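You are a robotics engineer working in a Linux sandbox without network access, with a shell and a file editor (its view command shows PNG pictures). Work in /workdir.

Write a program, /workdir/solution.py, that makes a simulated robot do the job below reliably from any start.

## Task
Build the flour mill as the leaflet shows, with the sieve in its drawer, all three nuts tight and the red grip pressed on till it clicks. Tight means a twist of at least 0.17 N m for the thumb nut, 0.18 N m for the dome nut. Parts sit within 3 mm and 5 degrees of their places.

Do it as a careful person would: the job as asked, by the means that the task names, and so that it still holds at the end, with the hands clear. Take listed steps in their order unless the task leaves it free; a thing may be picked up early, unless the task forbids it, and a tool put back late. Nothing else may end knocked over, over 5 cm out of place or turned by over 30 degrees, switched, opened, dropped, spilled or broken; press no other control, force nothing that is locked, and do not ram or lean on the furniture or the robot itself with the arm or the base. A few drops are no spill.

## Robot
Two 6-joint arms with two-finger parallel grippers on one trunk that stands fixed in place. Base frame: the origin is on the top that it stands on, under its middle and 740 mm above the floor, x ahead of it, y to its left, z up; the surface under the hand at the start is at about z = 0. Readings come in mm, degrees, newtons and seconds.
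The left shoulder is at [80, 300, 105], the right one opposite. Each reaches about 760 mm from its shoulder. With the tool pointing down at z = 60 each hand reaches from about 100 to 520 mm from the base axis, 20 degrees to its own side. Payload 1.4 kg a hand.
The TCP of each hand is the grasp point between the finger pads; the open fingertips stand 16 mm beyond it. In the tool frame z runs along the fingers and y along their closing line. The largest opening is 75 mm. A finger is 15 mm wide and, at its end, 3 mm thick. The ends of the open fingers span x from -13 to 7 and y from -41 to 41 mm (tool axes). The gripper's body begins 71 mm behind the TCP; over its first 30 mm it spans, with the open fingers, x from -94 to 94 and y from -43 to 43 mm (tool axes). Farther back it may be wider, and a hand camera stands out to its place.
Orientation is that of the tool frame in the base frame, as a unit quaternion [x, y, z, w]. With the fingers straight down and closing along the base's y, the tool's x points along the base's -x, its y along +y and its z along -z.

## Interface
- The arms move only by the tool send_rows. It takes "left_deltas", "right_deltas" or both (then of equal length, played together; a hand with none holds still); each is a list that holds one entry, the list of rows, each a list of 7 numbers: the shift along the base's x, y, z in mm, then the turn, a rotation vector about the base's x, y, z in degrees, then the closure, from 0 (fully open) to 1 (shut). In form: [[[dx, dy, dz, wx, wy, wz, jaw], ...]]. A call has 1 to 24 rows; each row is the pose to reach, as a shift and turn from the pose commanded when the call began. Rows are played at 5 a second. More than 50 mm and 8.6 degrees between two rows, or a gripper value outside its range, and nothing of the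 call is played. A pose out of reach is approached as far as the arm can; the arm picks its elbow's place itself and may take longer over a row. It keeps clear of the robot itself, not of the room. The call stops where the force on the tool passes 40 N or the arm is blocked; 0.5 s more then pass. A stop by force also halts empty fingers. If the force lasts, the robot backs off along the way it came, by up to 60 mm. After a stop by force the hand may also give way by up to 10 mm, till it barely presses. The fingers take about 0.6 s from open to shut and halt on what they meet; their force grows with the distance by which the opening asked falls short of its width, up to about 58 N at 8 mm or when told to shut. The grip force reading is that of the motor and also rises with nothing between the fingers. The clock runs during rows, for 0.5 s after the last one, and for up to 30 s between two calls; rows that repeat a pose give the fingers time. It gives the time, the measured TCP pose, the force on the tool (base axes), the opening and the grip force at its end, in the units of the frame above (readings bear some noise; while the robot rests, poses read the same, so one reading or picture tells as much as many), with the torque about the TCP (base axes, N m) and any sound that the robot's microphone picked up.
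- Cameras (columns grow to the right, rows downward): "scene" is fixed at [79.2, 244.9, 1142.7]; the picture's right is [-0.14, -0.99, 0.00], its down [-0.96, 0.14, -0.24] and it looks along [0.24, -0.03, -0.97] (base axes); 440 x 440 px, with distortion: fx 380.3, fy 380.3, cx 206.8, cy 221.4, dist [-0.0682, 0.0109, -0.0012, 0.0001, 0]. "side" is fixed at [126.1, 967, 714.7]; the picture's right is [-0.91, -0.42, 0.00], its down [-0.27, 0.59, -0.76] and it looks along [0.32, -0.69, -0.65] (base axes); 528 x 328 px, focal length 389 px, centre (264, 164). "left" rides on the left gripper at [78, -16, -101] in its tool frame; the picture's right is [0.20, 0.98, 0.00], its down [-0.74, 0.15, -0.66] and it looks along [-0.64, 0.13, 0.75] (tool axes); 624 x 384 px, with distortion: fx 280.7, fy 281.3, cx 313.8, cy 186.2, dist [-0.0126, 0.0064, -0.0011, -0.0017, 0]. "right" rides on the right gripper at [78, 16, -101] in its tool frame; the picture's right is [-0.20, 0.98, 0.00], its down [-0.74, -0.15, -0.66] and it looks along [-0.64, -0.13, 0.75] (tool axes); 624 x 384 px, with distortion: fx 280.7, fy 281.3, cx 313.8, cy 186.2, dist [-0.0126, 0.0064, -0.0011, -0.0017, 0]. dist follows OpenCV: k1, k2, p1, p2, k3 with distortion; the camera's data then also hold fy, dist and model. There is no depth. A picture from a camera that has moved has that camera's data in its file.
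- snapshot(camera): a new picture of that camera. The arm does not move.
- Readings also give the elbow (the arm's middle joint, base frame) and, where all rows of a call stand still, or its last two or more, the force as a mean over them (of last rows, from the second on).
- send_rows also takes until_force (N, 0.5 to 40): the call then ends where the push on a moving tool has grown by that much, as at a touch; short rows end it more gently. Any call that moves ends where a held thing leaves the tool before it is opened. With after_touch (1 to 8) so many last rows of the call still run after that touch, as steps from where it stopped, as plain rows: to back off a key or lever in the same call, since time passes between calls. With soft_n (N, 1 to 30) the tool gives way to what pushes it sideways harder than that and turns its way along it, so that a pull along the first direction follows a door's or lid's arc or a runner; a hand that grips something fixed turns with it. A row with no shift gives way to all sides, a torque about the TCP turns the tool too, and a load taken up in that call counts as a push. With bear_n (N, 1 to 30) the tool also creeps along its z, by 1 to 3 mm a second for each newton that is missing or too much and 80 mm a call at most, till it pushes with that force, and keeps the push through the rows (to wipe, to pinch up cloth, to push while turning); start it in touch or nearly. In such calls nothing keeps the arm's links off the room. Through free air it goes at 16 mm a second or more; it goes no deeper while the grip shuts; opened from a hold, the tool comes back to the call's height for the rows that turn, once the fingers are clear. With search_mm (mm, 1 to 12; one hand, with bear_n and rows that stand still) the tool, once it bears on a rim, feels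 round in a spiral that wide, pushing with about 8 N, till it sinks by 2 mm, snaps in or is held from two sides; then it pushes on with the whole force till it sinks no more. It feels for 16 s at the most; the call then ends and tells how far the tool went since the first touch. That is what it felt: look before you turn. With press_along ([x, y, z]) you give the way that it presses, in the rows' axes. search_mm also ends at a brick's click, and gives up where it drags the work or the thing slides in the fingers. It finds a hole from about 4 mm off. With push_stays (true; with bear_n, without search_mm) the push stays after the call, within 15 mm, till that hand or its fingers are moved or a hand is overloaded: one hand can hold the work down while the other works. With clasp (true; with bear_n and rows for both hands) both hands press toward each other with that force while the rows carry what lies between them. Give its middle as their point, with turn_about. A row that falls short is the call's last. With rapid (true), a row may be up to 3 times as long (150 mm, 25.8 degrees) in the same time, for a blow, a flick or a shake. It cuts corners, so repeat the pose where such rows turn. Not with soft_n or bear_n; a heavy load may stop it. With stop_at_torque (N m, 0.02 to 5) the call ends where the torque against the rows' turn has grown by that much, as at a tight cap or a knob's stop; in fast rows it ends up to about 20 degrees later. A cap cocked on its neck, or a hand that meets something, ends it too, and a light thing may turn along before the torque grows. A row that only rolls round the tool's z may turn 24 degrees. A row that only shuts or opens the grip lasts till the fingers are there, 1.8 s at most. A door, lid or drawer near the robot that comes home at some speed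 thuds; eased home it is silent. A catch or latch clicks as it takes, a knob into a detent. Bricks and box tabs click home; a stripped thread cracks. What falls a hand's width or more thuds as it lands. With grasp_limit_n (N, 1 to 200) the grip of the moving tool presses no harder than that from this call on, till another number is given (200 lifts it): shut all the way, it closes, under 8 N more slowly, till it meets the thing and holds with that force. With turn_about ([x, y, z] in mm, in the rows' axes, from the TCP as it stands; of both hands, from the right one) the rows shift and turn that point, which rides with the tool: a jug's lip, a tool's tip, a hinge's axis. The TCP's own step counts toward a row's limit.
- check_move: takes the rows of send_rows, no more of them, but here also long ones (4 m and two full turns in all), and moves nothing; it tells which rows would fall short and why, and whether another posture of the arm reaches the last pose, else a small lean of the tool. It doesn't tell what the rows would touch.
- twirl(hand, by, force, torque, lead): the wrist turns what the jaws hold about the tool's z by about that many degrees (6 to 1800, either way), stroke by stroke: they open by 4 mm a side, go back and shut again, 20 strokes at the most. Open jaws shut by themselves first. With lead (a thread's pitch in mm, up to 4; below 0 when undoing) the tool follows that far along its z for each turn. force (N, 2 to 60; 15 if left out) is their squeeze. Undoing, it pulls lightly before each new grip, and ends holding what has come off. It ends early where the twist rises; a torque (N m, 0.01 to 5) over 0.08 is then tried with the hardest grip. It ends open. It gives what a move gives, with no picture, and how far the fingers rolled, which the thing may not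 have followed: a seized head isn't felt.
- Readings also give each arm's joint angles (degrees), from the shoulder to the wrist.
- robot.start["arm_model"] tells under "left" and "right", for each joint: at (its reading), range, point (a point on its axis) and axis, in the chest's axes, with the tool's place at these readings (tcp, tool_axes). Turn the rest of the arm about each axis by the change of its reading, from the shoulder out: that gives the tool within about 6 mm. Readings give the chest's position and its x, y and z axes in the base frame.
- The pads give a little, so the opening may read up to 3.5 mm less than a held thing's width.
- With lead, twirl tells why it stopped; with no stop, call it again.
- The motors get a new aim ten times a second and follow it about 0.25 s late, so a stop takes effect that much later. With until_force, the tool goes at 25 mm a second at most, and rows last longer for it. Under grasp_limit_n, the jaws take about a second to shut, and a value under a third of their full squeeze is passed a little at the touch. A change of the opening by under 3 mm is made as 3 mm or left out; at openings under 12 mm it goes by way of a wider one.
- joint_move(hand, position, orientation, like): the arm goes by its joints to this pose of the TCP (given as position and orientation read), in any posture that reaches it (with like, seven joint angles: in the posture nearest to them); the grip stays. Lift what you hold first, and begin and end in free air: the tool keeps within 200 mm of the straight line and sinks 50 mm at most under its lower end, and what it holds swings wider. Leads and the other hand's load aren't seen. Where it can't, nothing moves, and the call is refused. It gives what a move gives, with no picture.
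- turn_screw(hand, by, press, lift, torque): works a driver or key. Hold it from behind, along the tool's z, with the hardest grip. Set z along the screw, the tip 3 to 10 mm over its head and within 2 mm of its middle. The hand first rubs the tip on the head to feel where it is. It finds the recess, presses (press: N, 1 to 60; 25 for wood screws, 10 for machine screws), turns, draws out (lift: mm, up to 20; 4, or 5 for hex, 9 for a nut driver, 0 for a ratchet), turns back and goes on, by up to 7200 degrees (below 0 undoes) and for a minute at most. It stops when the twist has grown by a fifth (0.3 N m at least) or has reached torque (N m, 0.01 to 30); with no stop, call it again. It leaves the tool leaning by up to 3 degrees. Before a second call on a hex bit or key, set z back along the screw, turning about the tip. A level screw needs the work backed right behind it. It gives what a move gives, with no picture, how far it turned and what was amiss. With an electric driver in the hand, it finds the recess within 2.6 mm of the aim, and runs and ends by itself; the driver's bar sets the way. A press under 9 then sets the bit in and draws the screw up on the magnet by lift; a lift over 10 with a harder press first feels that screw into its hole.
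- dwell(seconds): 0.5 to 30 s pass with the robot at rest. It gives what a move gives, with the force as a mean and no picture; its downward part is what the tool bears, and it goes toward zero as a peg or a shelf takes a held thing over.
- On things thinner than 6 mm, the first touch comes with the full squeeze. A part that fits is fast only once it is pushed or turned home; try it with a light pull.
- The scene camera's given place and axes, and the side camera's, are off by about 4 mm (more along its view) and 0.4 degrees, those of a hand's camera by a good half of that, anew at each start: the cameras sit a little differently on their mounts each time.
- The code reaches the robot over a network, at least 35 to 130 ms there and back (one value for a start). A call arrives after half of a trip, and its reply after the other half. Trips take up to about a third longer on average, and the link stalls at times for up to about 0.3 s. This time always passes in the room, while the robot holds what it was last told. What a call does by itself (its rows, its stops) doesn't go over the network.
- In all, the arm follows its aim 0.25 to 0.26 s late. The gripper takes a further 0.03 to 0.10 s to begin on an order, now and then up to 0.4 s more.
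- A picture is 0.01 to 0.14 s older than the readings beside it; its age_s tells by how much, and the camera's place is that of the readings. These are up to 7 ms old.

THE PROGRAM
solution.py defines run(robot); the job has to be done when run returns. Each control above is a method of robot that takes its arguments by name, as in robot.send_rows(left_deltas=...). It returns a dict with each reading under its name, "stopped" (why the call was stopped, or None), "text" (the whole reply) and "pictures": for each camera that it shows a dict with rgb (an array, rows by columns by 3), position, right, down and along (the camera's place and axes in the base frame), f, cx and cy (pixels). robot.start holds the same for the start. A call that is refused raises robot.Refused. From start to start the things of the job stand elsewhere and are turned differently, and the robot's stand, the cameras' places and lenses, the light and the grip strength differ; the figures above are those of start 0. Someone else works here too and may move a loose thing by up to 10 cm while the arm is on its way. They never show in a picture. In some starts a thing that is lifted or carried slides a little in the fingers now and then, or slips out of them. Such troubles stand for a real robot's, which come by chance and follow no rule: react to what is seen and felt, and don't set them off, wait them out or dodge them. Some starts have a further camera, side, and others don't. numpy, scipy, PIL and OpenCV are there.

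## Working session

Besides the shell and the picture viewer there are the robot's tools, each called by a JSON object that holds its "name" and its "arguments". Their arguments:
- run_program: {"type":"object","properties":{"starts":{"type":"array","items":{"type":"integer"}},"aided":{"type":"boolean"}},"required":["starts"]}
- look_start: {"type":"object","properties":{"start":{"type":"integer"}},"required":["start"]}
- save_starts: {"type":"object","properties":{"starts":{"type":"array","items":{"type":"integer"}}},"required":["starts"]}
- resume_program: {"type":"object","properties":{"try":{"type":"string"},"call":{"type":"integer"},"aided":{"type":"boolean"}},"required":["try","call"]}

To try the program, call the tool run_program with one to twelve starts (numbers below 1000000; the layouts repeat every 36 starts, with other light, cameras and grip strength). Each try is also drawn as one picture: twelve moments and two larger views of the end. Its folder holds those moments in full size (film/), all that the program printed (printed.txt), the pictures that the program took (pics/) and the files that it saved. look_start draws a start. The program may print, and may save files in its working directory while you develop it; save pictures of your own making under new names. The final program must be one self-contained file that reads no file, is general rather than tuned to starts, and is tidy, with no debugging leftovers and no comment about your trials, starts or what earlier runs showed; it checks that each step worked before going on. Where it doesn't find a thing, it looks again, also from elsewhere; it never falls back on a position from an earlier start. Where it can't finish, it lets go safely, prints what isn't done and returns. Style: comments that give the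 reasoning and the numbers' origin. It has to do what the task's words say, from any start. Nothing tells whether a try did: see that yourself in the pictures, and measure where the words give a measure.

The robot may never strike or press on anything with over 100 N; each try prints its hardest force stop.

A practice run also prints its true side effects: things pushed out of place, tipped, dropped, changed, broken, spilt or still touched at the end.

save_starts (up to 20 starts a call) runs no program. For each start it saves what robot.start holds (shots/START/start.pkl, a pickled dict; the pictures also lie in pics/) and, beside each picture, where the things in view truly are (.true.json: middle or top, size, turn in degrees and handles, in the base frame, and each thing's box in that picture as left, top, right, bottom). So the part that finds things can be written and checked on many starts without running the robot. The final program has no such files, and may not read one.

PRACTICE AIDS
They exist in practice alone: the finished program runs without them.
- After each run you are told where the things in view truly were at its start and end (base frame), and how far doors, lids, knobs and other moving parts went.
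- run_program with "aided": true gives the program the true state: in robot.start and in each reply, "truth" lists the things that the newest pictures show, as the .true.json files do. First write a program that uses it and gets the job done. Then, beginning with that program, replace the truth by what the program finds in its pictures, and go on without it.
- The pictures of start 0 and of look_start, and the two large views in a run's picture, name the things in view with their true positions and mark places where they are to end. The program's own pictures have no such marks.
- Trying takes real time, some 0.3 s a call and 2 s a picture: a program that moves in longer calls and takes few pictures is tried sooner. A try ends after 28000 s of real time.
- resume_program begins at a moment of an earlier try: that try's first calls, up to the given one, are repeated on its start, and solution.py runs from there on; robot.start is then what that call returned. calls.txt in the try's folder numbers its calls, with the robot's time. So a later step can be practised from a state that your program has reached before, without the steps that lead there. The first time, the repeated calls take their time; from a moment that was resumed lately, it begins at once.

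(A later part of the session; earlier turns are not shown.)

```bash
cd /workdir; cat src/p85_screw.py; cat src/p95_run.py; sed -n 95,239p src/p70_handle.py
```

```text
# ----------------------------------------------------------------------------
# Nuts. The hand can't point straight down at the top of the mill, so the whole
# arm swings the leaning fingers about the thread, stroke by stroke.
# ----------------------------------------------------------------------------

NUT_HOLD = 3.5  # the fingertips stay this far over the nut's foot, clear of what it is screwed down on
NUT_PLAY = 6.0  # on the way back each finger stands off by this much
SNUG, TIGHT = 0.11, 0.24  # N m: the first firm rise, and a third over the twist that is asked for
FINGER_TIGHT = 36  # degrees from snug to where the fingers slip on the nut, at about 0.35 N m


def plan_stroke(space, kind, T):
    """The grasp and the first and last spin of the longest clockwise stroke round a nut at T."""
    best = (None, 0, 0)
    opening = opened(HOLDS[kind][0].width, NUT_PLAY)
    facing = round(space.arm.radial(T[:3, 3]) - yaw_of(T))
    for lean in (30, 35, 25, 40, 45):
        grasp, first = leaning((0, 0, NUT_HOLD), 0, lean), None
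        for spin in range(facing + 80, facing - 85, -5):
            qs = [space.arm.joints_for(lifted(T @ spun(spin) @ grasp, h)) for h in (-8, 3, 12)]
            if min(map(joint_room, qs)) < 5 or space.gap(qs[1], opening, enough=8) < 4:
                first = None
                continue
            first = spin if first is None else first
            if first - spin > best[1] - best[2]:
                best = (grasp, first, spin)
    return best


class Spanner:
    """One arm's strokes on one nut."""

    def __init__(self, arm, nut):
        self.arm, self.nut = arm, nut
        self.grasp, self.first, self.last = plan_stroke(Space(arm, [nut]), nut.kind, nut.pose)
        if self.first - self.last < 40:
            raise Trouble(f"no room to turn the {nut.kind}")
        self.width = HOLDS[nut.kind][0].width
        self.open = opened(self.width, NUT_PLAY)

    def goal(self, spin, height=0.0):
        return lifted(self.nut.pose @ spun(spin) @ self.grasp, height)

    def spin(self):
        return self.first + wrap(yaw_of(inverse(self.nut.pose) @ self.arm.pose @ inverse(self.grasp)) - self.first)

    def arc(self, start, end, height=0.0):
        """Rows of up to 20 degrees; the last is repeated, as rapid rows cut corners."""
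        spins = np.linspace(start, end, int(abs(end - start) / 20.01) + 2)[1:]
        return [self.arm.aim_for(self.goal(spin, height)) for spin in (*spins, end)]

    def approach(self):
        self.arm.grip(self.open)
        over = [self.goal(self.first, height) for height in (25, 18)]
        self.arm.travel(next((T for T in over if joint_room(self.arm.joints_for(T)) > 2), self.goal(self.first, 12)))
        self.arm.world.look(self.arm, self.nut, self.nut.parent)
        self.arm.move(self.goal(self.first), step=8)

    def line_up(self):
        self.arm.world.look(self.arm, self.nut)
        settle(self.arm, self.goal(self.first), (FINGER_FRONT, 0, FINGER_TIP), 2.2, 1.6, tries=2)

    def spin_down(self, press):
        """A quick stroke and back, for a nut that runs freely."""
        forth, back = [self.arm.aim] + self.arc(self.first, self.last, -press), self.arc(self.last, self.first)
        back.insert(0, forth[-1])
        if self.arm.send(forth + back, [0] * len(forth) + [self.open] * len(back), rapid=True):
            self.swing_back()

    def swing_back(self):
        self.arm.grip(self.open)
        start = self.spin()
        if norm(difference(self.goal(start), self.arm.pose)[:3]) > 10:
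            self.arm.move(self.goal(start), step=6)
        self.arm.send(self.arc(start, self.first), rapid=True)

    def twist(self, by, torque=None):
        """Grip and turn clockwise till the torque is met; tells the turn made and whether it was."""
        arm = self.arm
        if by < 0:
            arm.send(self.arc(self.first, self.first + by), rapid=True)
        start = self.spin()
        if abs(arm.grip(0) - self.width + 1) > 3:
            raise Trouble(f"the fingers missed the {self.nut.kind}")
        if torque:
            stopped = arm.send(self.arc(start, start - by), rapid=True, stop_at_torque=torque)
        else:
            turns = np.linspace(0, by, int(abs(by) / 5) + 2)
            stopped = arm.send([arm.aim_for(self.goal(start - turn)) for turn in turns])
        turn = start - self.spin()
        self.swing_back()
        return turn, "torque" in (stopped or "")


def screw_down(arm, nut, seat, attend=None):
    """Run a nut that sits on its thread down to its seat and tighten it. Before each stroke, attend
    is told how many millimetres are left."""
    spanner = Spanner(arm, nut)
    stroke = spanner.first - spanner.last
    arm.world.note("stroke", round(180 - lean_of(spanner.grasp)), spanner.first, spanner.last)

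    def sink(turn):
        nut.turns += turn / 360
        nut.local = lifted(nut.local, -turn / 360 * seat.pitch)
        nut.loosen([0, 0, 0.25, 0, 0, 0])

    spanner.approach()
    for n in range(int(16 * 360 / stroke)):
        if n % 3 == 0 or n % 2 == 0 and nut.local[2, 3] - seat.z < 2.2:
            spanner.line_up()
        left = nut.local[2, 3] - seat.z
        arm.world.note("left", round(left, 2))
        if attend:
            attend(left)
        # Pictures give the height to 2 mm, and counting the turns to one; near the seat, go by feel.
        if left > 2.2 and nut.turns < seat.thread / seat.pitch - 1.4:
            spanner.spin_down(6 if n < 3 else 0)  # some 3 N of push, till the thread has caught
            sink(stroke)
            continue
        turn, snug = spanner.twist(stroke, SNUG)
        arm.world.note("twist", round(turn), snug)
        sink(turn)
        stops = 0
        for _ in range(3 if snug else 0):
            spanner.twist(FINGER_TIGHT)
            turn, tight = spanner.twist(20, TIGHT)
            arm.world.note("check", round(turn), tight)
            stops = stops + 1 if tight else 0
            if tight and turn < 14 or stops > 1:  # the soft wrist alone gives by 10 to 16 degrees at this twist
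                return spanner
    raise Trouble(f"the {nut.kind} does not get tight")


def tighten_thumb_nut(world, nut, seat):
    world.helper.park()
    screw_down(world.builder, nut, seat)
    world.builder.withdraw(30)
# ----------------------------------------------------------------------------
# The job.
# ----------------------------------------------------------------------------


ATTEMPTS = 9


def steps(world):
    """The leaflet's steps in their order, as (what it is, how it is done)."""
    part = functools.partial
    yield "finding the parts", survey
    yield "the sieve", fit_sieve
    yield "the drawer", fit_drawer
    unused = list(world.things)
    for seat in STACK[:STACK.index(CRANK_SEAT)]:
        thing = next(t for t in unused if t.kind == seat.kind)
        unused.remove(thing)
        yield f"the {seat.kind}", part(fit_part, thing=thing, seat=seat)
        if seat.pitch:
            yield f"tightening the {seat.kind}", part(tighten_thumb_nut, nut=thing, seat=seat)
    yield "the crank", fit_crank
    yield "the dome nut", part(fit_part, thing=world.the("dome nut"), seat=DOME_SEAT)
    yield "tightening the dome nut", tighten_dome_nut
    yield "pointing the crank", point_crank
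    yield "the grip", fit_grip
    yield "pointing the crank again", point_crank


def clear_hands(world):
    """Hands that carry nothing let go of what they may be turning or steadying, and draw back."""
    for arm in world.arms.values():
        if not arm.held and not arm.parked():
            with contextlib.suppress(Trouble):
                arm.release(6)
                arm.withdraw(45)


def recover(world, trouble):
    """Get the hands clear, and find again what was lost."""
    clear_hands(world)
    if isinstance(trouble, Lost):
        thing = trouble.thing
        thing.missed.append(thing.place)
        if thing.parent is None or thing.parent.kind == "rack":
            if not search(world, thing):
                show(world, thing, True)


def insist(world, step):
    """Do a step, trying again where it goes wrong."""
    for attempt in range(ATTEMPTS):
        world.attempt = attempt
        try:
            return step(world)
        except Trouble as trouble:
            if attempt == ATTEMPTS - 1:
                raise
            print(f"Trying again: {trouble}.")
            world.note("TROUBLE", trouble)
            with contextlib.suppress(Trouble):
                recover(world, trouble)


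def run(robot):
    world = World(robot)
    todo = list(steps(world))
    try:
        while todo:
            insist(world, todo[0][1])
            del todo[0]
        print("The mill is built.")
    except Trouble as trouble:
        print(f"Giving up: {trouble}. Not done: {', '.join(name for name, _ in todo)}.")
        clear_hands(world)
    for arm in world.arms.values():
        with contextlib.suppress(Trouble):
            if arm.held:
                set_aside(arm)
        with contextlib.suppress(Trouble):
            arm.park()
    return math.inf if gap < 2.5 else max(0.0, 12 - gap) ** 2 / 20


def cheapest(choices, extra):
    """Of (cost, choice) pairs the one that is cheapest with extra(choice) added, which is slow to find."""
    best = (math.inf, None)
    for cost, choice in sorted(choices, key=lambda item: item[0]):
        if cost >= best[0]:
            break
        cost += extra(choice)
        if cost < best[0]:
            best = (cost, choice)
    return best


PICK_HEIGHTS = (0, 15, 35)


def plan_pick(space, kind, T, grasp):
    """The cost of taking a thing at T with this grasp, and the spin at which that is."""
    choices, turns = [], spins(kind) if kind in ROUND else (0,)
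    opening, world = opened(grasp.width, 8), space.arm.world
    if kind in ROUND and abs(T[2, 2]) < 0.995:  # turning about a tipped axis takes one finger toward the table
        turns = [0] + [spin for spin in (-30, -15, 15, 30)
                       if carry(T @ spun(spin) @ grasp.pose, fingers_body(round(opening)).points)[:, 2].min() > 2]
    for spin in turns:
        tool = T @ spun(spin) @ grasp.pose
        cost, qs = joint_cost(space.arm, [lifted(tool, h) for h in PICK_HEIGHTS])
        choices.append((cost + 10 * sum(norm(difference(tool, bad)) < 25 for bad in world.shunned), (spin, qs)))
    cost, choice = cheapest(choices, lambda c: gap_cost(min(space.gap(q, opening, tips=False) for q in c[1])
                                                        + world.leeway))
    return cost, choice and choice[0]


def settle(arm, goal, point, sideways, up=1.0, tries=6):
    """Bring a point of the tool to where it is at the goal pose. The joints stick and then slip by
    about a millimetre, so this takes a few pushes."""
    lag = (arm.aim - arm.read)[:3, 3]
    for attempt in range(tries):
        if norm((arm.aim - arm.read)[:3, 3] - lag) > 7:  # more than friction explains: something is in the way
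            break
        miss = carry(goal, point) - carry(arm.pose, point)
        askew = norm(difference(goal, arm.pose)[3:])
        landed = attempt > 1 and -2 < miss[2] < 0  # the fingertips may be on the table already
        if norm(miss[:2]) < sideways and (abs(miss[2]) < up or landed) and askew < 1.5:
            return True
        # Small turns are left alone: correcting them would set more joints slipping.
        arm.push(goal if askew > 1.0 else shifted(arm.pose, miss * (1.0 if attempt < 3 else 0.7)))
    return False


def reach_for(arm, thing, grasp, spin, heights):
    """Bring the open fingers down round a thing, measuring it from above and again from each of the heights."""
    def goal(height=0.0):
        return lifted(thing.pose @ spun(spin) @ grasp.pose, height)

    world = arm.world
    if arm.held:  # left over from a step that went wrong
        set_aside(arm)
    arm.grip(opened(grasp.width, 8))
    space, qs = Space(arm), {height: arm.joints_for(goal(height)) for height in (60, 48)}
    top = next((h for h, q in qs.items() if joint_room(q) > 3 and space.gap(q, arm.width) > 6), PICK_HEIGHTS[-1])
    arm.travel(goal(top))
    if not world.look(arm, thing):
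        arm.move(goal(top - 10))
        # A thing that the search has found at the same place again is there, though it shows badly.
        if not world.look(arm, thing) and not thing.misses(thing.place):
            raise Lost(thing)
    missed = 0
    for height in heights:
        if arm.move(goal(height), step=10, until_force=14):
            raise Trouble(f"the fingers met something over the {thing.kind}")
        world.look(arm, thing, extra=1)
        missed += world.seen[thing] is False
    if missed > 1 and not thing.parent and not thing.misses(thing.place):
        raise Lost(thing)
    settle(arm, goal(), (FINGER_FRONT, 0, FINGER_TIP), 1.2, 0.7)


def shut_on(arm, thing, grasp, spin=0):
    width = arm.grip(0)
    if abs(width - grasp.width + 1) > min(4, grasp.width * 0.6 + 1) or width < grasp.width / 2:
        arm.grip(opened(grasp.width, 8))
        raise Lost(thing, "is not between the fingers")
    thing.local = thing.local @ spun(spin)
    thing.hand_to(arm.tool)
    arm.held, arm.clasp = thing, width


def take_hold(arm, thing, grasp, spin):
    arm.world.other(arm).park()
    arm.world.shunned.append(thing.pose @ spun(spin) @ grasp.pose)
    reach_for(arm, thing, grasp, spin, (22, 3))
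    shut_on(arm, thing, grasp, spin)
    arm.world.shunned.pop()
    centre_in_fingers(arm, thing, grasp)
    arm.world.look(arm, thing, extra=0)


def pick(arm, thing, grasp, spin):
    """Take a thing up from where it stands, and see how it then hangs in the fingers."""
    take_hold(arm, thing, grasp, spin)
    arm.withdraw(30)
    for _ in range(3):
        thing.loosen([0.3, 0.3, 0.3, 1.0, 1.0, 0.5])
        arm.world.look(arm, thing, extra=0)
        if thing.place[2] > 25:
            return
        arm.withdraw(36 - thing.place[2])


def centre_in_fingers(arm, thing, grasp):
    """Shutting moves the thing to the middle between the fingers and squares it to their faces."""
    belief = thing.belief
    to_thing = adjoint(inverse(thing.local))
    free = to_thing @ np.diag([0.3, 4.0, 0.3, 3.0, 0.5, 3.0])
    belief.cov[thing.rows, thing.rows] += free @ free.T
    link = adjoint(thing.local) @ belief.link(thing, arm.tool)
    miss = difference(inverse(thing.local @ grasp.pose), np.eye(4))
    weight = np.diag(np.array([0, 1 / 0.3, 0, 1 / 0.6, 0, 0 if thing.kind in ROUND else 1 / 0.8]) ** 2)
    if thing.kind in ROUND:  # only its axis is squared, which leans in the tool's frame
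        about = np.r_[0, 0, 0, np.cross(thing.local[:3, 2], (0, 1, 0))]
        weight[3, 3] = 0
        weight += np.outer(about, about) / 0.6 ** 2
    belief.learn(link, weight, weight @ miss)


def put_down(arm, thing, T):
    """Set the held thing down at T. If that is somewhat tilted, it settles as the fingers open."""
    world = arm.world

    def goal(height):
        return lifted(T @ inverse(thing.local), height)

    arm.travel(goal(30))
    world.look(arm, thing)
    arm.move(goal(4), step=8)
    arm.push(goal(0), step=3)
    arm.glide(lifted(arm.aim, -5), 3)
    left, unrest = thing.pose, abs(lean_of(T) - rest_of(thing.kind, T))
    arm.release(7)
    lay(thing, left, 2 + unrest / 8, 3 + unrest / 4)
    arm.withdraw(45)
    if not world.look(arm, thing):
        raise Lost(thing, "does not stand where it was put")
```

```bash
cd /workdir; cat src/p50_arm.py; sed -n 1,119p src/p64_survey.py
```

```text
# ----------------------------------------------------------------------------
# Moving an arm. Poses here are true poses as far as the belief knows them;
# they are turned into the robot's own terms only when rows are sent.
# ----------------------------------------------------------------------------


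class Trouble(Exception):
    """A step did not work; it may be tried again."""


class Lost(Trouble):
    """A thing is not where it was believed to be."""

    def __init__(self, thing, how="is not where it was"):
        super().__init__(f"the {thing.kind} {how}")
        self.thing = thing


STIFFNESS = np.radians([80, 80, 80, 10, 10, 10])  # N m a degree, from pressing on the table
WEIGHTS = {"ring": 2.7, "drawer": 1.7, "crank": 1.2, "hopper": 1.0, "shaft": 1.0}  # N, as the arm feels them
SLACK = np.array([0.6, 0.6, 0.6, 0.17, 0.17, 0.17])  # what the arm's error model leaves unexplained


def lookout(azimuth, roll):
    """Joint readings with the hand 225 mm up and drawn in, from where its camera overlooks the table."""
    return np.array([azimuth, -8, 88, 85, 0, roll], float)


PARKED = {"left": lookout(62, -100), "right": lookout(-60, 100)}


def straining(q, point, force):
    """Joint aims so far beyond q that a point of the tool, if it is stopped, bears with just this force.
    Aiming along the force instead would push sideways too, as the wrist gives more than the arm."""
    tool, points, axes = linkage(q)
    torques = np.cross(axes, carry(tool, point) - points) @ force / 1000
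    return np.clip(q + torques / STIFFNESS, JOINT_LOW, JOINT_HIGH)


def read_pose(reply, side):
    return pose(reply[side + "_position"], Rotation.from_quat(reply[side + "_orientation"]).as_matrix())


class Arm:
    def __init__(self, world, side):
        self.world, self.side, belief = world, side, world.belief
        start = world.robot.start
        self.origin = pose(ARM_BASE[side])
        self.aim = self.read = read_pose(start, side)  # commanded and measured pose, in the robot's terms
        self.base = Frame(belief, None, self.origin, [5, 5, 5, 1, 1, 0.3])
        self.joints = Joints(belief, self.base)
        self.joints.set(solve_joints(inverse(self.origin) @ self.read))
        self.tool = Frame(belief, self.joints, np.eye(4), SLACK)
        self.mount = inverse(self.read) @ Picture(start["pictures"][side]).reported
        self.eye = Frame(belief, self.tool, self.mount, [1.4, 1.4, 3.2, 0.2, 0.2, 0.2])
        self.opening = self.width = float(start[side + "_gripper_width"])  # asked and measured
        self.held, self.clasp = None, 0.0  # the thing in the fingers and their width on it
        self.barred = []  # poses at which the robot has stopped so as not to meet itself

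    @property
    def pose(self):
        return self.tool.pose

    def note(self, read):
        """Take in a new reading. The farther the arm went, the less the old slack tells of the new."""
        q = solve_joints(inverse(self.origin) @ read)
        if q is None:
            return
        way = norm(q - self.joints.read)
        self.read = read
        self.joints.set(q)
        if way > 0.1:
            keep, cov, rows = math.exp(-way / 20), self.world.belief.cov, self.tool.rows
            cov[rows, :] *= keep
            cov[:, rows] *= keep
            self.tool.local = nudged(np.eye(4), keep * difference(self.tool.local, np.eye(4)))
            self.tool.loosen(SLACK * math.sqrt(1 - keep * keep))
            self.joints.loosen([0.004 * math.sqrt(way)] * 6 + [0] * 6)

    def joints_for(self, T):
        """The joint readings at which the tool truly stands at T; None where it can't."""
        q = solve_joints(inverse(self.base.pose) @ T @ inverse(self.tool.local))
        return None if q is None else 2 * q - self.joints.truly(q - self.joints.errors[:6]) - self.joints.errors[:6]

    def load(self):
        return [(body_of(t.kind), inverse(self.pose) @ t.pose) for t in self.world.things if t.rides_on(self.tool)]

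    def keeps_level(self):
        return len(self.load()) > 1

    def radial(self, place):
        return bearing(place - self.origin[:3, 3])

    def command(self, q):
        return self.origin @ linkage(q)[0]

    def rows(self, aims, openings):
        return [[*(T[:3, 3] - self.aim[:3, 3]).tolist(), *turn_vector(T[:3, :3] @ self.aim[:3, :3].T).tolist(),
                 float(np.clip(1 - opening / FULL_OPENING, 0, 1))] for T, opening in zip(aims, openings)]

    def send(self, aims, openings=None, **options):
        """Play rows; returns why they stopped early, if they did."""
        openings = openings or [self.opening] * len(aims)
        for i in range(0, len(aims), 24):
            part = slice(i, i + 24)
            reply = self.world.call("send_rows", **{self.side + "_deltas": [self.rows(aims[part], openings[part])]},
                                    **options)
            stopped = reply["stopped"] or next((key for key in reply if "out of reach" in key), None)
            self.aim, self.opening = aims[part][-1], openings[part][-1]
            if stopped:
                self.aim = self.read  # a stop sets the robot's command to where the tool is
            if "would meet" in reply["text"] and self.world.other(self).parked():
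                self.barred.append(self.read)
            if self.held and self.opening == 0 and self.width < self.clasp - max(1.0, self.clasp / 3):
                thing, self.held = self.held, None
                thing.hand_to(None)
                thing.known = False
                raise Lost(thing, "has slipped out of the fingers")
            if stopped:
                return stopped
        return None

    def grip(self, opening, **options):
        self.send([self.aim], [opening], **options)
        return self.width

    def release(self, play):
        """Open by so much a side. First the strain is taken off the arm, or the freed hand would spring."""
        self.held = None
        self.glide(self.read, 6)
        self.grip(opened(self.width, play))

    def follow(self, corners, step=30.0, turn=6.0):
        """Go through these joint readings, straight between them in joint space."""
        way = [solve_joints(inverse(self.origin) @ self.aim)]
        for goal in corners:
            probe = [self.command(q) for q in np.linspace(way[-1], goal, 9)]
            moves = np.array([difference(b, a) for a, b in zip(probe, probe[1:])])
            n = int(8.3 * max(norm(moves[:, :3], axis=1).max() / step, norm(moves[:, 3:], axis=1).max() / turn)) + 1
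            way += list(np.linspace(way[-1], goal, n + 1)[1:])
        # Stretched out, the soft arm swings with a period of about a second: it is eased in and out.
        n = len(way) - 1
        marks = np.unique(np.r_[0.4, np.arange(1, n), n - np.array([1.45, 0.6, 0.3, 0.1, 0])].clip(0.4))
        aims = [self.command(np.array([np.interp(mark, range(n + 1), q) for q in np.transpose(way)])) for mark in marks]
        return self.send(aims + aims[-1:])

    def go(self, goal):
        """To these joint readings, round whatever is in the way."""
        pace = (30, 6) if self.held else (45, 8)
        stopped = self.follow(map(self.laden, Space(self).route(goal, self.world.random)), *pace)
        if stopped:
            raise Trouble(f"the {self.side} arm was stopped on its way: {stopped}")

    def travel(self, T):
        self.go(self.reachable(T))

    def parked(self):
        return norm(self.joints.read - PARKED[self.side]) < 8

    def park(self):
        if not self.parked():
            self.go(PARKED[self.side])

    def reachable(self, T):
        q = self.joints_for(T)
        if joint_room(q) < 0.3:
            raise Trouble("out of reach")
        return q

    def aim_for(self, T):
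        return self.command(self.reachable(T))

    def laden(self, q):
        """The joint aims that bring the arm to q in spite of its load's weight."""
        if not self.held:
            return q
        middle = carry(self.held.local, body_of(self.held.kind).middle)
        return straining(q, middle, UP * WEIGHTS.get(self.held.kind, 0.0))

    def strain(self):
        """How far the command lies beyond the tool, but for what the load's weight explains."""
        return (self.aim - self.command(self.laden(self.joints.read)))[:3, 3]

    def line_to(self, aim, step, start=None):
        start = self.aim if start is None else start
        move = difference(aim, start)
        n = int(max(norm(move[:3]) / step, norm(move[3:]) / 4.0)) + 1
        return [between(start, aim, k / n) for k in range(1, n + 1)]

    def move(self, T, step=15.0, **options):
        """Straight to the true pose T."""
        return self.glide(self.command(self.laden(self.reachable(T))), step, **options)

    def withdraw(self, height):
        """Up from where the fingers are; at the end of the arm's reach also back along them."""
        back = -unit(self.pose[:3, 2] * (1, 1, 0))
        for share, slope in itertools.product((1.0, 0.6, 0.3), (0.0, 0.4, 1.0)):
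            T = shifted(self.pose, (UP + back * slope) * height * share)
            if joint_room(self.joints_for(T)) > 0.5:
                return self.move(T)
        return None

    def push(self, T, step=15.0, **options):
        """Move the command by as much as the tool is short of T, keeping the lag that friction gives."""
        want = self.aim_for(T)
        aim = pose(self.aim[:3, 3] + want[:3, 3] - self.read[:3, 3],
                   want[:3, :3] @ self.read[:3, :3].T @ self.aim[:3, :3])
        return self.glide(aim, step, **options)

    def pressing(self, aim, point, force):
        q = solve_joints(inverse(self.origin) @ aim)
        if q is None:
            raise Trouble("out of reach")
        return self.command(straining(q, point, force))

    def glide(self, aim, step, **options):
        aims = self.line_to(aim, step)
        return self.send(aims + aims[-1:], **options)


def between(T0, T1, t):
    return nudged(T0, difference(T1, T0) * t)
# ----------------------------------------------------------------------------
# Looking over the table.
# ----------------------------------------------------------------------------

# Azimuth and roll of the lookouts. Between them they see each place from two sides or more.
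LOOKOUTS = {"right": ((65, 0), (55, -70), (0, 20), (-60, 100)),
            "left": ((-65, 0), (-45, 100), (-10, 0), (50, 0), (62, -100))}


def look_round(world, arm, lookouts):
    """Views from those of the lookouts that the arm can get to."""
    views = []
    for azimuth, roll in lookouts:
        with contextlib.suppress(Trouble):
            arm.go(lookout(azimuth, roll))
            views.append(View(world, arm))
    return views


def tour(world, turn=0):
    """Views from all lookouts, or from others that lie so many degrees aside, and from above."""
    views = []
    for side, lookouts in LOOKOUTS.items():
        arm = world.arms[side]
        views += look_round(world, arm, [(azimuth + turn, roll * (1 - abs(turn) / 40) - 2 * turn)
                                         for azimuth, roll in lookouts])
        arm.park()
    return views + [View(world)]


def rise(arm):
    """From the start pose straight up to above everything, leaning out just as far as that needs."""
    x, y, _ = arm.read[:3, 3]
    arm.follow([solve_joints(inverse(arm.origin) @ pose((x, y, z), ry(-lean) @ FINGERS_DOWN))
                for z, lean in ((135, 2), (170, 9), (205, 16), (232, 22))] + [lookout(0, 0)])


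def make_out(world, views):
    """Find all things in pictures whose cameras may be degrees off. The scene camera is off least, so
    the large things that it shows come first and set the other cameras right."""
    things = [thing for thing in world.things if thing.kind not in TALL]
    if not any(thing.known for thing in things):
        locate(world, views[-1:], [thing for thing in things if thing.kind in LANDMARKS])
    learn_from(world, views, world.things)
    locate(world, views, things)
    learn_from(world, views, world.things)


def survey(world):
    for side, arm in world.arms.items():
        world.set_mount(arm, Picture(world.robot.start["pictures"][side]))
        rise(arm)
    views = []
    for turn in (0, 20, -20):
        views += tour(world, turn)
        make_out(world, views)
        if all(thing.known for thing in world.things):
            break
    missing = [thing.kind for thing in world.things if not thing.known and thing.kind != "leaflet"]
    if missing:
        raise Trouble("not found: " + ", ".join(missing))
    find_clutter(world, views)
    kit = np.vstack([carry(t.pose, body_of(t.kind).points)[:, :2] for t in world.things if t.kind != "leaflet"])
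    world.field = ConvexHull(kit).equations
    world.table_end[1, 3] = max(world.table_end[1, 3], kit[:, 1].max() + 20)


def close_views(world, thing):
    """Views from two sides, near enough to tell which way up and which way round a thing lies."""
    body, views = body_of(thing.kind), []
    top = carry(thing.pose, body.middle) * (1, 1, 0) + UP * min(2 * body.reach, 75)
    for arm in sorted(world.arms.values(), key=lambda a: abs(norm((top - a.origin[:3, 3])[:2]) - 330)):
        for side in (-1, 1):
            for height, back, lean, turn in ((25, 0, 15, 55), (60, 0, 25, 40), (110, 0, 35, 22), (25, 60, 40, 15),
                                             (25, 110, 40, 15), (60, 170, 40, 15)):
                yaw = arm.radial(top) + side * turn
                q = arm.joints_for(leaning(top + UP * height - heading(yaw) * back, yaw, lean))
                if joint_room(q) > 2 and Space(arm, alone=True).gap(q, arm.width, arm.load()) > 12:
                    world.other(arm).park()
                    arm.go(q)
                    views.append(View(world, arm))
                    break
        if views:
            break
    return views


def search(world, thing):
    """Look for a lost thing on the table: first round where it was, then everywhere."""
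    last, rack = thing.place, world.the("rack")
    for kind, y in RACKED:
        if kind == thing.kind and not thing.known and norm(carry(inverse(rack.pose), last)[:2] - (0, y)) < 10:
            in_rack(thing, rack, y)  # it may have slid back into its hole
            thing.known = True
    arm = min(world.arms.values(), key=lambda a: norm(a.origin[:2, 3] - last[:2]))
    nearest = min(world.arms.values(), key=lambda a: norm(a.pose[:2, 3] - last[:2]))
    views = [View(world, nearest)]
    world.other(arm).park()
    azimuth = float(np.clip(arm.radial(last), -75, 75))
    for turn in (None, 0, 20):
        if turn is None:
            views += look_round(world, arm, [(azimuth - 15, 55), (azimuth + 15, -55)]) + [View(world)]
        else:
            views = views + tour(world, turn)
        if learn_from(world, views[-10:], world.things)[thing] > 1:
            if thing.misses(last) < 2:
                world.note("found", thing.kind, "where it was")
                return True
            views += close_views(world, thing)  # it shows there, yet it keeps being missed
        locate(world, views, [thing], any_way_up=True)
        if thing.known and thing.kind in {"crank", *(fall.kind for fall in FALLS)}:
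            views += close_views(world, thing)
            learn_from(world, views[-2:], [t for t in world.things if t is not thing])
            locate(world, views, [thing], any_way_up=True)
        if thing.known:
            learn_from(world, views, [thing])
            world.note("found", thing.kind, thing.place, "moved", round(norm(thing.place[:2] - last[:2])), "lean", fallen(thing))
            return True
    return False
```

```bash
cd /workdir; ls runs | tail -30; ls runs/056_start120 | head -20; sed -n 28,42p runs/056_start120/calls.txt | cut -c1-260; grep -rl "leant" runs/*/ 2>/dev/null | head; cat dev/go.py | head -80
```

```text
051_start15
051_start20
051_start25
051_start26
051_start3
051_start32
051_start33
051_start34
051_start35
052_start15
053_start15
054_start15
054_start20
054_start3
054_start35
054_start72
054_start76
054_start79
054_start81
054_start90
055_start15
056_start109
056_start112
056_start113
056_start115
056_start116
056_start118
056_start119
056_start120
056_start123
calls.txt
ck_01.pkl
ck_02.pkl
ck_03.pkl
ck_04.pkl
ck_05.pkl
ck_06.pkl
ck_07.pkl
ck_08.pkl
ck_09.pkl
ck_10.pkl
ck_11.pkl
ck_12.pkl
ck_13.pkl
ck_14.pkl
ck_15.pkl
ck_16.pkl
ck_17.pkl
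ck_18.pkl
ck_19.pkl
28 87.2 s send_rows
29 87.2 s snapshot
30 88.5 s send_rows
31 89.4 s send_rows
32 89.5 s snapshot
33 91.0 s send_rows
34 91.1 s snapshot
35 97.3 s send_rows
36 98.5 s send_rows
37 98.5 s snapshot
38 101.8 s send_rows
39 101.9 s snapshot
40 103.2 s send_rows
41 103.3 s snapshot
42 104.5 s send_rows
runs/044_start4/log.txt
runs/048_start16/log.txt
runs/049_start24/log.txt
runs/051_start3/log.txt
runs/054_start3/log.txt
runs/056_start120/log.txt
"""dev runner: the real steps, with logs and checkpoints"""
from h import *
import h
def truths(w,kinds=None):
    L=[(tpose(t),t) for t in getattr(w.robot,'truth',[]) or []]
    case=[T for (k,T),t in L if k=='case']
    if case: w.true_case=case[0]
    C=getattr(w,'true_case',None); out=[]
    for (k,T),t in L:
        if k in SHAPES and (kinds is None or k in kinds):
            if C is not None and k!='case' and norm((T-C)[:2,3])<100: D=inverse(C)@T; out.append(f"{k} rel({D[0,3]:.0f},{D[1,3]:.0f},{t['foot_top_z'][0]:.0f}) y{yaw_of(D):.0f} t{t.get('tilt')}")
            elif kinds: out.append(f"{k} at {t['centre']} y{t['yaw']} t{t.get('tilt')}")
    return '; '.join(out)
_insist=insist
def run(robot,ck=None,stop=None):
    watchdog(3000)
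    if ck:
        N[0],(w,i)=pickle.load(open(ck,'rb')); w.robot=Tap(robot)
        for t in w.things: t.solids=SHAPES[t.kind]
        for s,a in w.arms.items(): a.note(read_pose(robot.start,s))
    else: w=World(Tap(robot)); i=0
    todo=list(steps(w))
    def note(self,*a):
        if a[0] in('offer','\nview'): return
        log('  *',*a)
        if a[0]=='TROUBLE': log('    in',' '.join(f'{f.name}' for f in traceback.extract_tb(a[1].__traceback__)[1:]),'| truth:',truths(w,[getattr(a[1],'thing',w.things[0]).kind]))
    World.note=note
    try:
        for i in range(i,len(todo)):
            name,step=todo[i]; log(f'=== {i} {name}'); c0=time.process_time()
            insist(w,step)
            kind=[k for k in SHAPES if name.endswith(k)]
            log(f"--- done {name} t={w.robot.last['time']:.0f} cpu {time.process_time()-c0:.0f} | {truths(w,kind+['case'])}")
            checkpoint((w,i+1),w,f'{i+1:02d}')
            if stop is not None and i>=stop: break
        else: log('BUILT')
    except Trouble as e: log('GAVE UP',e,'in',' '.join(f.name for f in traceback.extract_tb(e.__traceback__)[1:]))
    except Exception: log('CRASH',traceback.format_exc())
    else:
        for a in w.arms.values():
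            with contextlib.suppress(Trouble): a.park()
    w.robot.snapshot(camera='scene'); log('END',truths(w),f"t={w.robot.last['time']:.0f} cpu {time.process_time():.0f} real {time.time()-T0:.0f}")
```

```bash
cd /workdir; for r in 044_start4 048_start16 049_start24 051_start3 054_start3 056_start120; do echo "#### $r"; grep -n -B3 -A1 "leant" runs/$r/log.txt | cut -c1-420 | head -14; done; cat dev/ck.py; cat dev/h.py | head -70
```

```text
#### 044_start4
194-152 look 1.0s drawer n596 e0.65 f0.54 s6 d1.0
195-153 t=284.1 r0.6 l 2 d [ 0.2 -0.7 11.6  0.   0.2 -0.1] j1.00  got [ 0.2 -0.6 12.2] [0. 0. 0.] z 85.0 w 12.1 56.1 F [-0.3 -0.6 -3.1] M [0.02, -0.09, -0.01]  
196-154 look 1.2s drawer n600 e0.64 f0.55 s1 d0.4
197:155 t=290.9 r3.6 l 24 d [ 31.1  74.7  17.5   2.9   3.  103.7] j1.00  got [27.4 77.  19.1] [  3.7   3.5 104.3] z 104.1 w 12.1 56.8 F [ 0.6 -0.5 -2.6] M [0.08, 0.1, 0.08] ['the left upper arm leant on something, up to 4 N'] 
198-156 t=292.1 r0.6 l 3 d [ 20.7   5.2 -14.7   1.   -0.4  -1.4] j1.00  got [ 19.3   4.1 -14.8] [ 1.  -0.4 -1.7] z 89.3 w 12.1 56.3 F [-0.7 -0.3 -1.9] M [0.02, 0.04, 0.01]  
#### 048_start16
363-271 t=677.3 r0.7 l 4 d [ 0.5 -0.2 31.6 -0.1 -0.7 -0. ] j1.00  got [-2.   1.1 27.6] [ 0.4 -0.  -0.1] z 53.3 w 34.7 50.0 F [-0.1  0.  -2.2] M [-0.01, -0.04, 0.01]  
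364-272 look 0.8s cone WIDE n150 e0.60 f0.37 s1 d3.7
365-273 t=685.6 r3.5 l 24 d [-49.3 288.2 143.7  50.5 -12.9  95.5] j1.00  got [-48.1 284.8 146.5] [ 50.4 -13.4  94.6] z 199.8 w 34.7 50.1 F [1.2 0.  2.2] M [-0.06, 0.06, -0.06]  
366:274 t=689.6 r1.9 l 19 d [ -78.2   87.  -136.3   -5.3   41.8   34.4] j1.00  got [ -86.    75.7 -119.3] [-3.1 41.3 35.2] z 80.5 w 34.7 49.9 F [-0.1 -0.8 -0.4] M [-0.01, 0.08, 0.02] ['the left forearm leant on something, up to 23 N', 'stops so far: 1', 'stopped in row 18 (left hand): the arm was blocked (forearm on something outside); the commanded pose is now the measured one'] stopped in row 18 (left hand): the ar
367-  * TROUBLE the left arm was stopped on its way: stopped in row 18 (left hand): the arm was blocked (forearm on something outside); the commanded pose is now the measured one
#### 049_start24
302-=== 5 the ring
303-  * way ring 5.5 left 50 [np.float64(3.2)]
304-232 t=414.9 r1.0 l 1 d [0. 0. 0. 0. 0. 0.] j0.00  got [ 0.2  0.1 -0.4] [ 0.4  0.4 -0. ] z 219.9 w 75.1 0.0 F [-1.1  0.6 -1.8] M [-0.02, -0.01, -0.02]  
305:233 t=435.2 r4.5 l 21 d [-179.8   -8.5 -129.4   -1.2   -2.1    1. ] j0.00  got [-179.4   -7.4 -131. ] [-0.4 -2.   1.4] z 88.9 w 75.1 0.0 F [ 1.7 -0.7  0.5] M [0.06, 0.04, 0.0] ['the left upper arm leant on something, up to 13 N'] 
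306-234 look 1.3s case n772 e0.67 f0.56 s1 d1.3 | drawer n146 e0.76 f0.52 s4 d0.8 | ring n235 e0.69 f0.37 s3 d0.7
307:235 t=438.0 r0.8 l 5 d [ -0.4  -1.  -36.8   0.   -0.   -0. ] j0.00 {'until_force': 14} got [  0.7  -2.  -34. ] [-0.7 -0.2  0. ] z 54.9 w 75.1 0.1 F [-0.4  0.7  1.3] M [0.03, 0.0, -0.01] ['the left upper arm leant on something, up to 13 N'] 
308-236 look 1.4s case n503 e0.63 f0.64 s2 d0.6 | ring n370 e0.59 f0.27 s4 d1.1
--
311-    in fit_part bring fetch pick take_hold reach_for | truth: 
312-238 t=440.7 r0.3 l 2 d [0. 0. 0. 0. 0. 0.] j0.00  got [-0.1  0.1 -0.1] [0. 0. 0.] z 44.5 w 75.1 0.1 F [ 0.  -0.1  1. ] M [0.02, -0.01, -0.01]  
313-239 t=441.4 r0.2 l 1 d [0. 0. 0. 0. 0. 0.] j0.00  got [0. 0. 0.] [0. 0. 0.] z 44.5 w 75.1 0.1 F [ 0.5 -0.1  0.5] M [0.04, 0.01, 0.04]  
314:240 t=442.8 r0.4 l 4 d [ 0.3  0.4 45.  -0.   0.  -0. ] j0.00  got [ 0.3  0.7 39.8] [ 0.1 -0.1  0. ] z 84.3 w 75.1 0.1 F [ 0.5 -0.8 -1.1] M [-0.01, -0.01, -0.01] ['the left upper arm leant on something, up to 10 N'] 
315-  * way ring 6.1 right 50 [np.float64(2.7)]
316-  * TROUBLE no clear way
#### 051_start3
147-112 look 1.0s drawer n795 e0.65 f0.63 s4 d0.8
148-113 t=215.0 r0.9 l 4 d [ 0.9 -1.7 33.2 -0.7 -0.   0.2] j1.00  got [-0.4  0.1 28.1] [-0.   0.3  0. ] z 76.8 w 12.0 56.8 F [ 2.5 -1.5 -1.8] M [0.0, -0.14, 0.09]  
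149-114 look 1.8s drawer n793 e0.67 f0.64 s12 d1.7
150:115 t=222.6 r3.3 l 24 d [ -71.2  -77.2   59.7    5.1   -3.2 -116.4] j1.00  got [-72.6 -79.2  61.4] [   4.    -3.  -115.9] z 138.2 w 12.0 56.8 F [ 0.9 -0.8 -2. ] M [-0.09, 0.05, 0.09] ['the left upper arm leant on something, up to 4 N'] 
151-116 t=226.8 r1.8 l 18 d [   8.6 -111.2  -48.7    3.2    1.1  -56.6] j1.00  got [   7.1 -108.6  -48.9] [  3.    1.3 -57.4] z 89.3 w 12.0 56.3 F [-1.4  1.2 -2.6] M [-0.02, 0.06, 0.0]  
#### 054_start3
165-128 look 1.2s drawer n796 e0.65 f0.64 s2 d0.9
166-129 t=246.7 r0.7 l 4 d [ 0.3 -1.8 34.8 -0.5 -0.2  0. ] j1.00  got [-0.1 -0.3 28.6] [0.1 0.4 0.1] z 77.5 w 12.0 57.6 F [-0.2  0.7 -1.5] M [0.02, -0.13, 0.01]  
167-130 look 0.8s drawer n788 e0.68 f0.63 s19 d1.9
168:131 t=253.6 r3.3 l 24 d [ -78.6  -77.9   59.6    5.    -3.  -114.5] j1.00  got [-79.8 -79.6  61.2] [   3.9   -2.6 -114.3] z 138.7 w 12.0 57.1 F [ 1.5  0.3 -1.6] M [-0.06, -0.01, 0.06] ['the left upper arm leant on something, up to 5 N'] 
169-132 t=257.9 r2.1 l 19 d [  -2.5 -116.   -47.8    3.3    0.9  -61.4] j1.00  got [  -3.6 -113.9  -47. ] [  3.2   1.2 -61.8] z 91.7 w 12.0 57.5 F [-1.5  1.6 -2.3] M [-0.01, 0.12, 0.0]  
#### 056_start120
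52-32 look 0.9s sieve n393 e0.56 f0.47 s1 d0.9
53-33 t=91.0 r0.8 l 4 d [ 0.1  0.9 31.9  0.3 -0.3  0. ] j1.00  got [-2.1 -0.1 26. ] [-0.1  0.8  0. ] z 50.1 w 2.0 59.0 F [-0.2 -0.5 -1. ] M [0.0, -0.04, -0.01]  
54-34 look 1.0s sieve n393 e0.60 f0.42 s5 d1.8
55:35 t=97.3 r2.7 l 24 d [-228.6 -100.9   38.6   -2.3    1.3  -88.3] j1.00  got [-219.7 -109.2   45.6] [ -3.3  -2.4 -87.6] z 95.7 w 2.0 58.8 F [ 2.1 -1.8  0.9] M [-0.09, -0.03, 0.07] ['the left upper arm leant on something, up to 5 N'] 
56-36 t=98.5 r0.8 l 3 d [ 0.1 -0.4 -6.4 -0.1 -0.   0.2] j1.00  got [-2.   2.1 -7.7] [ 0.5  0.6 -0.2] z 88.0 w 2.0 59.2 F [ 0.  -2.2 -0.1] M [-0.04, -0.04, 0.08]  
"""load a checkpoint's world"""
import sys,pickle; sys.path.insert(0,'/workdir/dev')
import mill; from mill import *
np.set_printoptions(precision=1,suppress=True,linewidth=170)
World.note=lambda s,*a:print('   ',*a)
def load(run,n):
    _,(w,i)=pickle.load(open(f'/workdir/runs/{run}/ck_{n:02d}.pkl','rb'))
    for t in w.things: t.solids=SHAPES[t.kind]
    for a in w.arms.values(): a.__dict__.setdefault('barred',[])
    return w
def why(space,q,opening,load=()):
    """which body is nearest"""
    out=[]; bodies=space.bodies; names=[]
    w=space.arm.world
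    for b,T in bodies:
        names.append(next((t.kind for t in w.things if t.known and body_of(t.kind) is b),b.solids[0].colour))
    q0=q; q=space.arm.joints.truly(q); T=space.base@linkage(q)[0]; links=link_points(space.base,q)
    for nm,body,at in [('palm',PALM,T),('fingers',fingers_body(round(opening)),T)]:
        out+=[(round(body.gap(at,b,B,30)-4*(body is PALM),1),nm,n) for (b,B),n in zip(bodies,names)]
        out.append((round(carry(at,body.points)[:,2].min(),1),nm,'table'))
    hand=carry(T,PALM.points[::3])
    out+=[(round(space.own_gap(q0),1),'palm','own'),(round(cdist(hand,space.links).min()-LINK_RADIUS-10,1),'palm','otherarm'),(round(cdist(links,space.links).min()-2*LINK_RADIUS-10,1),'links','otherarm')]
    out+=[(round(b.distance(carry(inverse(B),links),30+LINK_RADIUS)-LINK_RADIUS,1),'links',n) for (b,B),n in zip(bodies,names)]
    return [(float(a),b,c) for a,b,c in sorted(out)[:3]]
"""dev harness: logging, overlays, truth, checkpoints"""
import resource,sys,os,time,pickle,json,traceback,glob
sys.path.insert(0,'/workdir/dev')
import mill; from mill import *
from k import watchdog
np.set_printoptions(precision=1,suppress=True,linewidth=170)
KIND={'mill case':'case','flour drawer':'drawer','flour sieve':'sieve','mill shaft':'shaft','grinding cone':'cone','grinding ring':'ring','mill hopper':'hopper','bridge bar':'bridge','bearing bush':'bush','copper spacer':'spacer','crank grip':'grip'}
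LOG=[None]; N=[0]; T0=time.time()
def log(*a):
    if LOG[0] is None: LOG[0]=open('log.txt','w')
    print(*a,file=LOG[0],flush=True)
def tpose(t):
    k=KIND.get(t['name'],t['name']); T=upright(t['centre'][0],t['centre'][1],t['foot_top_z'][0],t['yaw'])
    if k=='drawer': T=T@pose((0,20,0))
    if k=='crank': T=T@pose((-42,0,0))
    return k,T
def from_truth(w,things,grip=None,sig=2.0):
    seen={}
    for t in things:
        k,T=tpose(t)
        if k not in SHAPES: continue
        th=w.all(k)[seen.get(k,0)]; seen[k]=seen.get(k,0)+1; th.put(None,T,lying(k,sig,2)); th.known=True
    s=w.the('shaft').place; ps=sorted((p.place for p in w.all('pillar')),key=lambda p:norm(p-s))
    r=w.the('rack'); r.put(None,upright(ps[0][0],ps[0][1],0,bearing(s-ps[1])-90),lying('rack',sig,2)); r.known=True
    if grip: g=w.the('grip'); g.put(None,upright(*grip),lying('grip',4,0)); g.known=True
def overlay(w,pic,eye,res,z=2):
    im=cv2.resize(pic.rgb[:,:,::-1],None,fx=z,fy=z,interpolation=cv2.INTER_CUBIC)
    for t,ok in res.items():
        if ok is None: continue
        s=Sight(pic,eye,t.solids,t.pose,w.hiders(t))
        for u in s.pixels(s.points): cv2.circle(im,tuple(np.round((u+.5)*z-.5).astype(int)),0 if ok else 1,(255,255,0) if ok else (255,0,255),-1)
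    return im[::-1,::-1].copy()
class Tap:
    """wraps robot: numbers and logs calls"""
    def __init__(s,robot): s.robot=robot; s.start=robot.start; s.Refused=robot.Refused; s.last=robot.start
    def __getattr__(s,name):
        def f(**k):
            N[0]+=1; t0=time.time()
            try: r=getattr(s.robot,name)(**k)
            except s.Refused as e: log(N[0],name,'REFUSED',e); raise
            if 'truth' in r: s.truth=r['truth']
            if name=='snapshot':
                c=k['camera']; os.makedirs('raw',exist_ok=True); pickle.dump({a:b for a,b in r['pictures'][c].items() if a!='rgb'},open(f'raw/{N[0]:04d}_{c}.pkl','wb')); cv2.imwrite(f'raw/{N[0]:04d}_{c}.png',r['pictures'][c]['rgb'][:,:,::-1],[cv2.IMWRITE_PNG_COMPRESSION,1])
            if name=='send_rows':
                h=[x for x in k if x.endswith('_deltas')][0]; rows=k[h][0]; h=h[:-7]
                odd=[l for l in r['text'].split('\n') if not l.startswith(('left_','right_','time','chest','left joints','right joints','truth'))]
                log(N[0],f"t={r['time']:.1f} r{time.time()-t0:.1f}",h[0],len(rows),'d',np.array(rows[-1][:6]),'j%.2f'%rows[-1][6],{a:b for a,b in k.items() if not a.endswith('_deltas')} or '','got',np.array(r[h+'_position'])-s.last[h+'_position'],turn_vector(read_pose(r,h)[:3,:3]@read_pose(s.last,h)[:3,:3].T),'z',r[h+'_position'][2],'w',r[h+'_gripper_width'],r[h+'_grasp_force'],'F',np.array(r.get(h+'_mean force',r[h+'_wrist_force'])),'M',r[h+'_ft_torque'],odd or '',r['stopped'] or '')
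            elif name!='snapshot': log(N[0],name,{a:b for a,b in k.items() if not a.endswith('_deltas')},[l for l in r['text'].split('\n') if not l.startswith(('left_','right_','time','chest','left joints','right joints','truth'))])
            if 'time' in r: s.last=r
            return r
        return f
FITS=[]
def log_fit(self,picture,eye,thing,found,wide):
    link=self.belief.link(thing,eye)
    with open('fits.pkl','ab') as f: pickle.dump(dict(n=N[0],lens=(picture.focal,picture.centre,picture.dist),table=picture.table,eye=eye.pose,kind=thing.kind,T=thing.pose,cov=link@self.belief.cov@link.T,nudge=found.nudge,edge=found.edge,fill=found.fill,good=found.good,wide=wide,others=[(t.kind,t.pose) for t in self.things if t.known and t is not thing],hands=[(a.width,a.pose) for a in self.arms.values()]),f)
    FITS.append(f"{thing.kind}{' WIDE' if wide else ''}{'' if found.good else ' BAD'} n{found.count} e{found.edge:.2f} f{-1 if found.fill is None else found.fill:.2f} s{found.surprise:.0f} d{norm(found.nudge[:3]):.1f}")
World.log_fit=log_fit
_look=World.look; _snap=World.snapshot
def snap(self,arm=None): self.lastpic=_snap(self,arm); return self.lastpic
def look(self,arm,*wanted,**k):
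    FITS.clear(); t=time.time(); res=_look(self,arm,*wanted,**k)
    log(N[0],'look',f'{time.time()-t:.1f}s',' | '.join(FITS))
    if SAVE[0]: os.makedirs('ov',exist_ok=True); cv2.imwrite(f'ov/{N[0]:04d}.jpg',overlay(self,self.lastpic,arm.eye.pose,self.seen),[1,88])
    return res
SAVE=[True]
World.look=look; World.snapshot=snap
def checkpoint(obj,w,name):
    r,p=w.robot,getattr(w,'lastpic',None); w.robot=None; w.lastpic=None
    pickle.dump((N[0],obj),open(f'ck_{name}.pkl','wb')); w.robot=r; log('== checkpoint',name,'call',N[0],f'real {time.time()-T0:.0f}s',resource.getrusage(0).ru_maxrss//1024,'MB')
def restore(path,robot):
```

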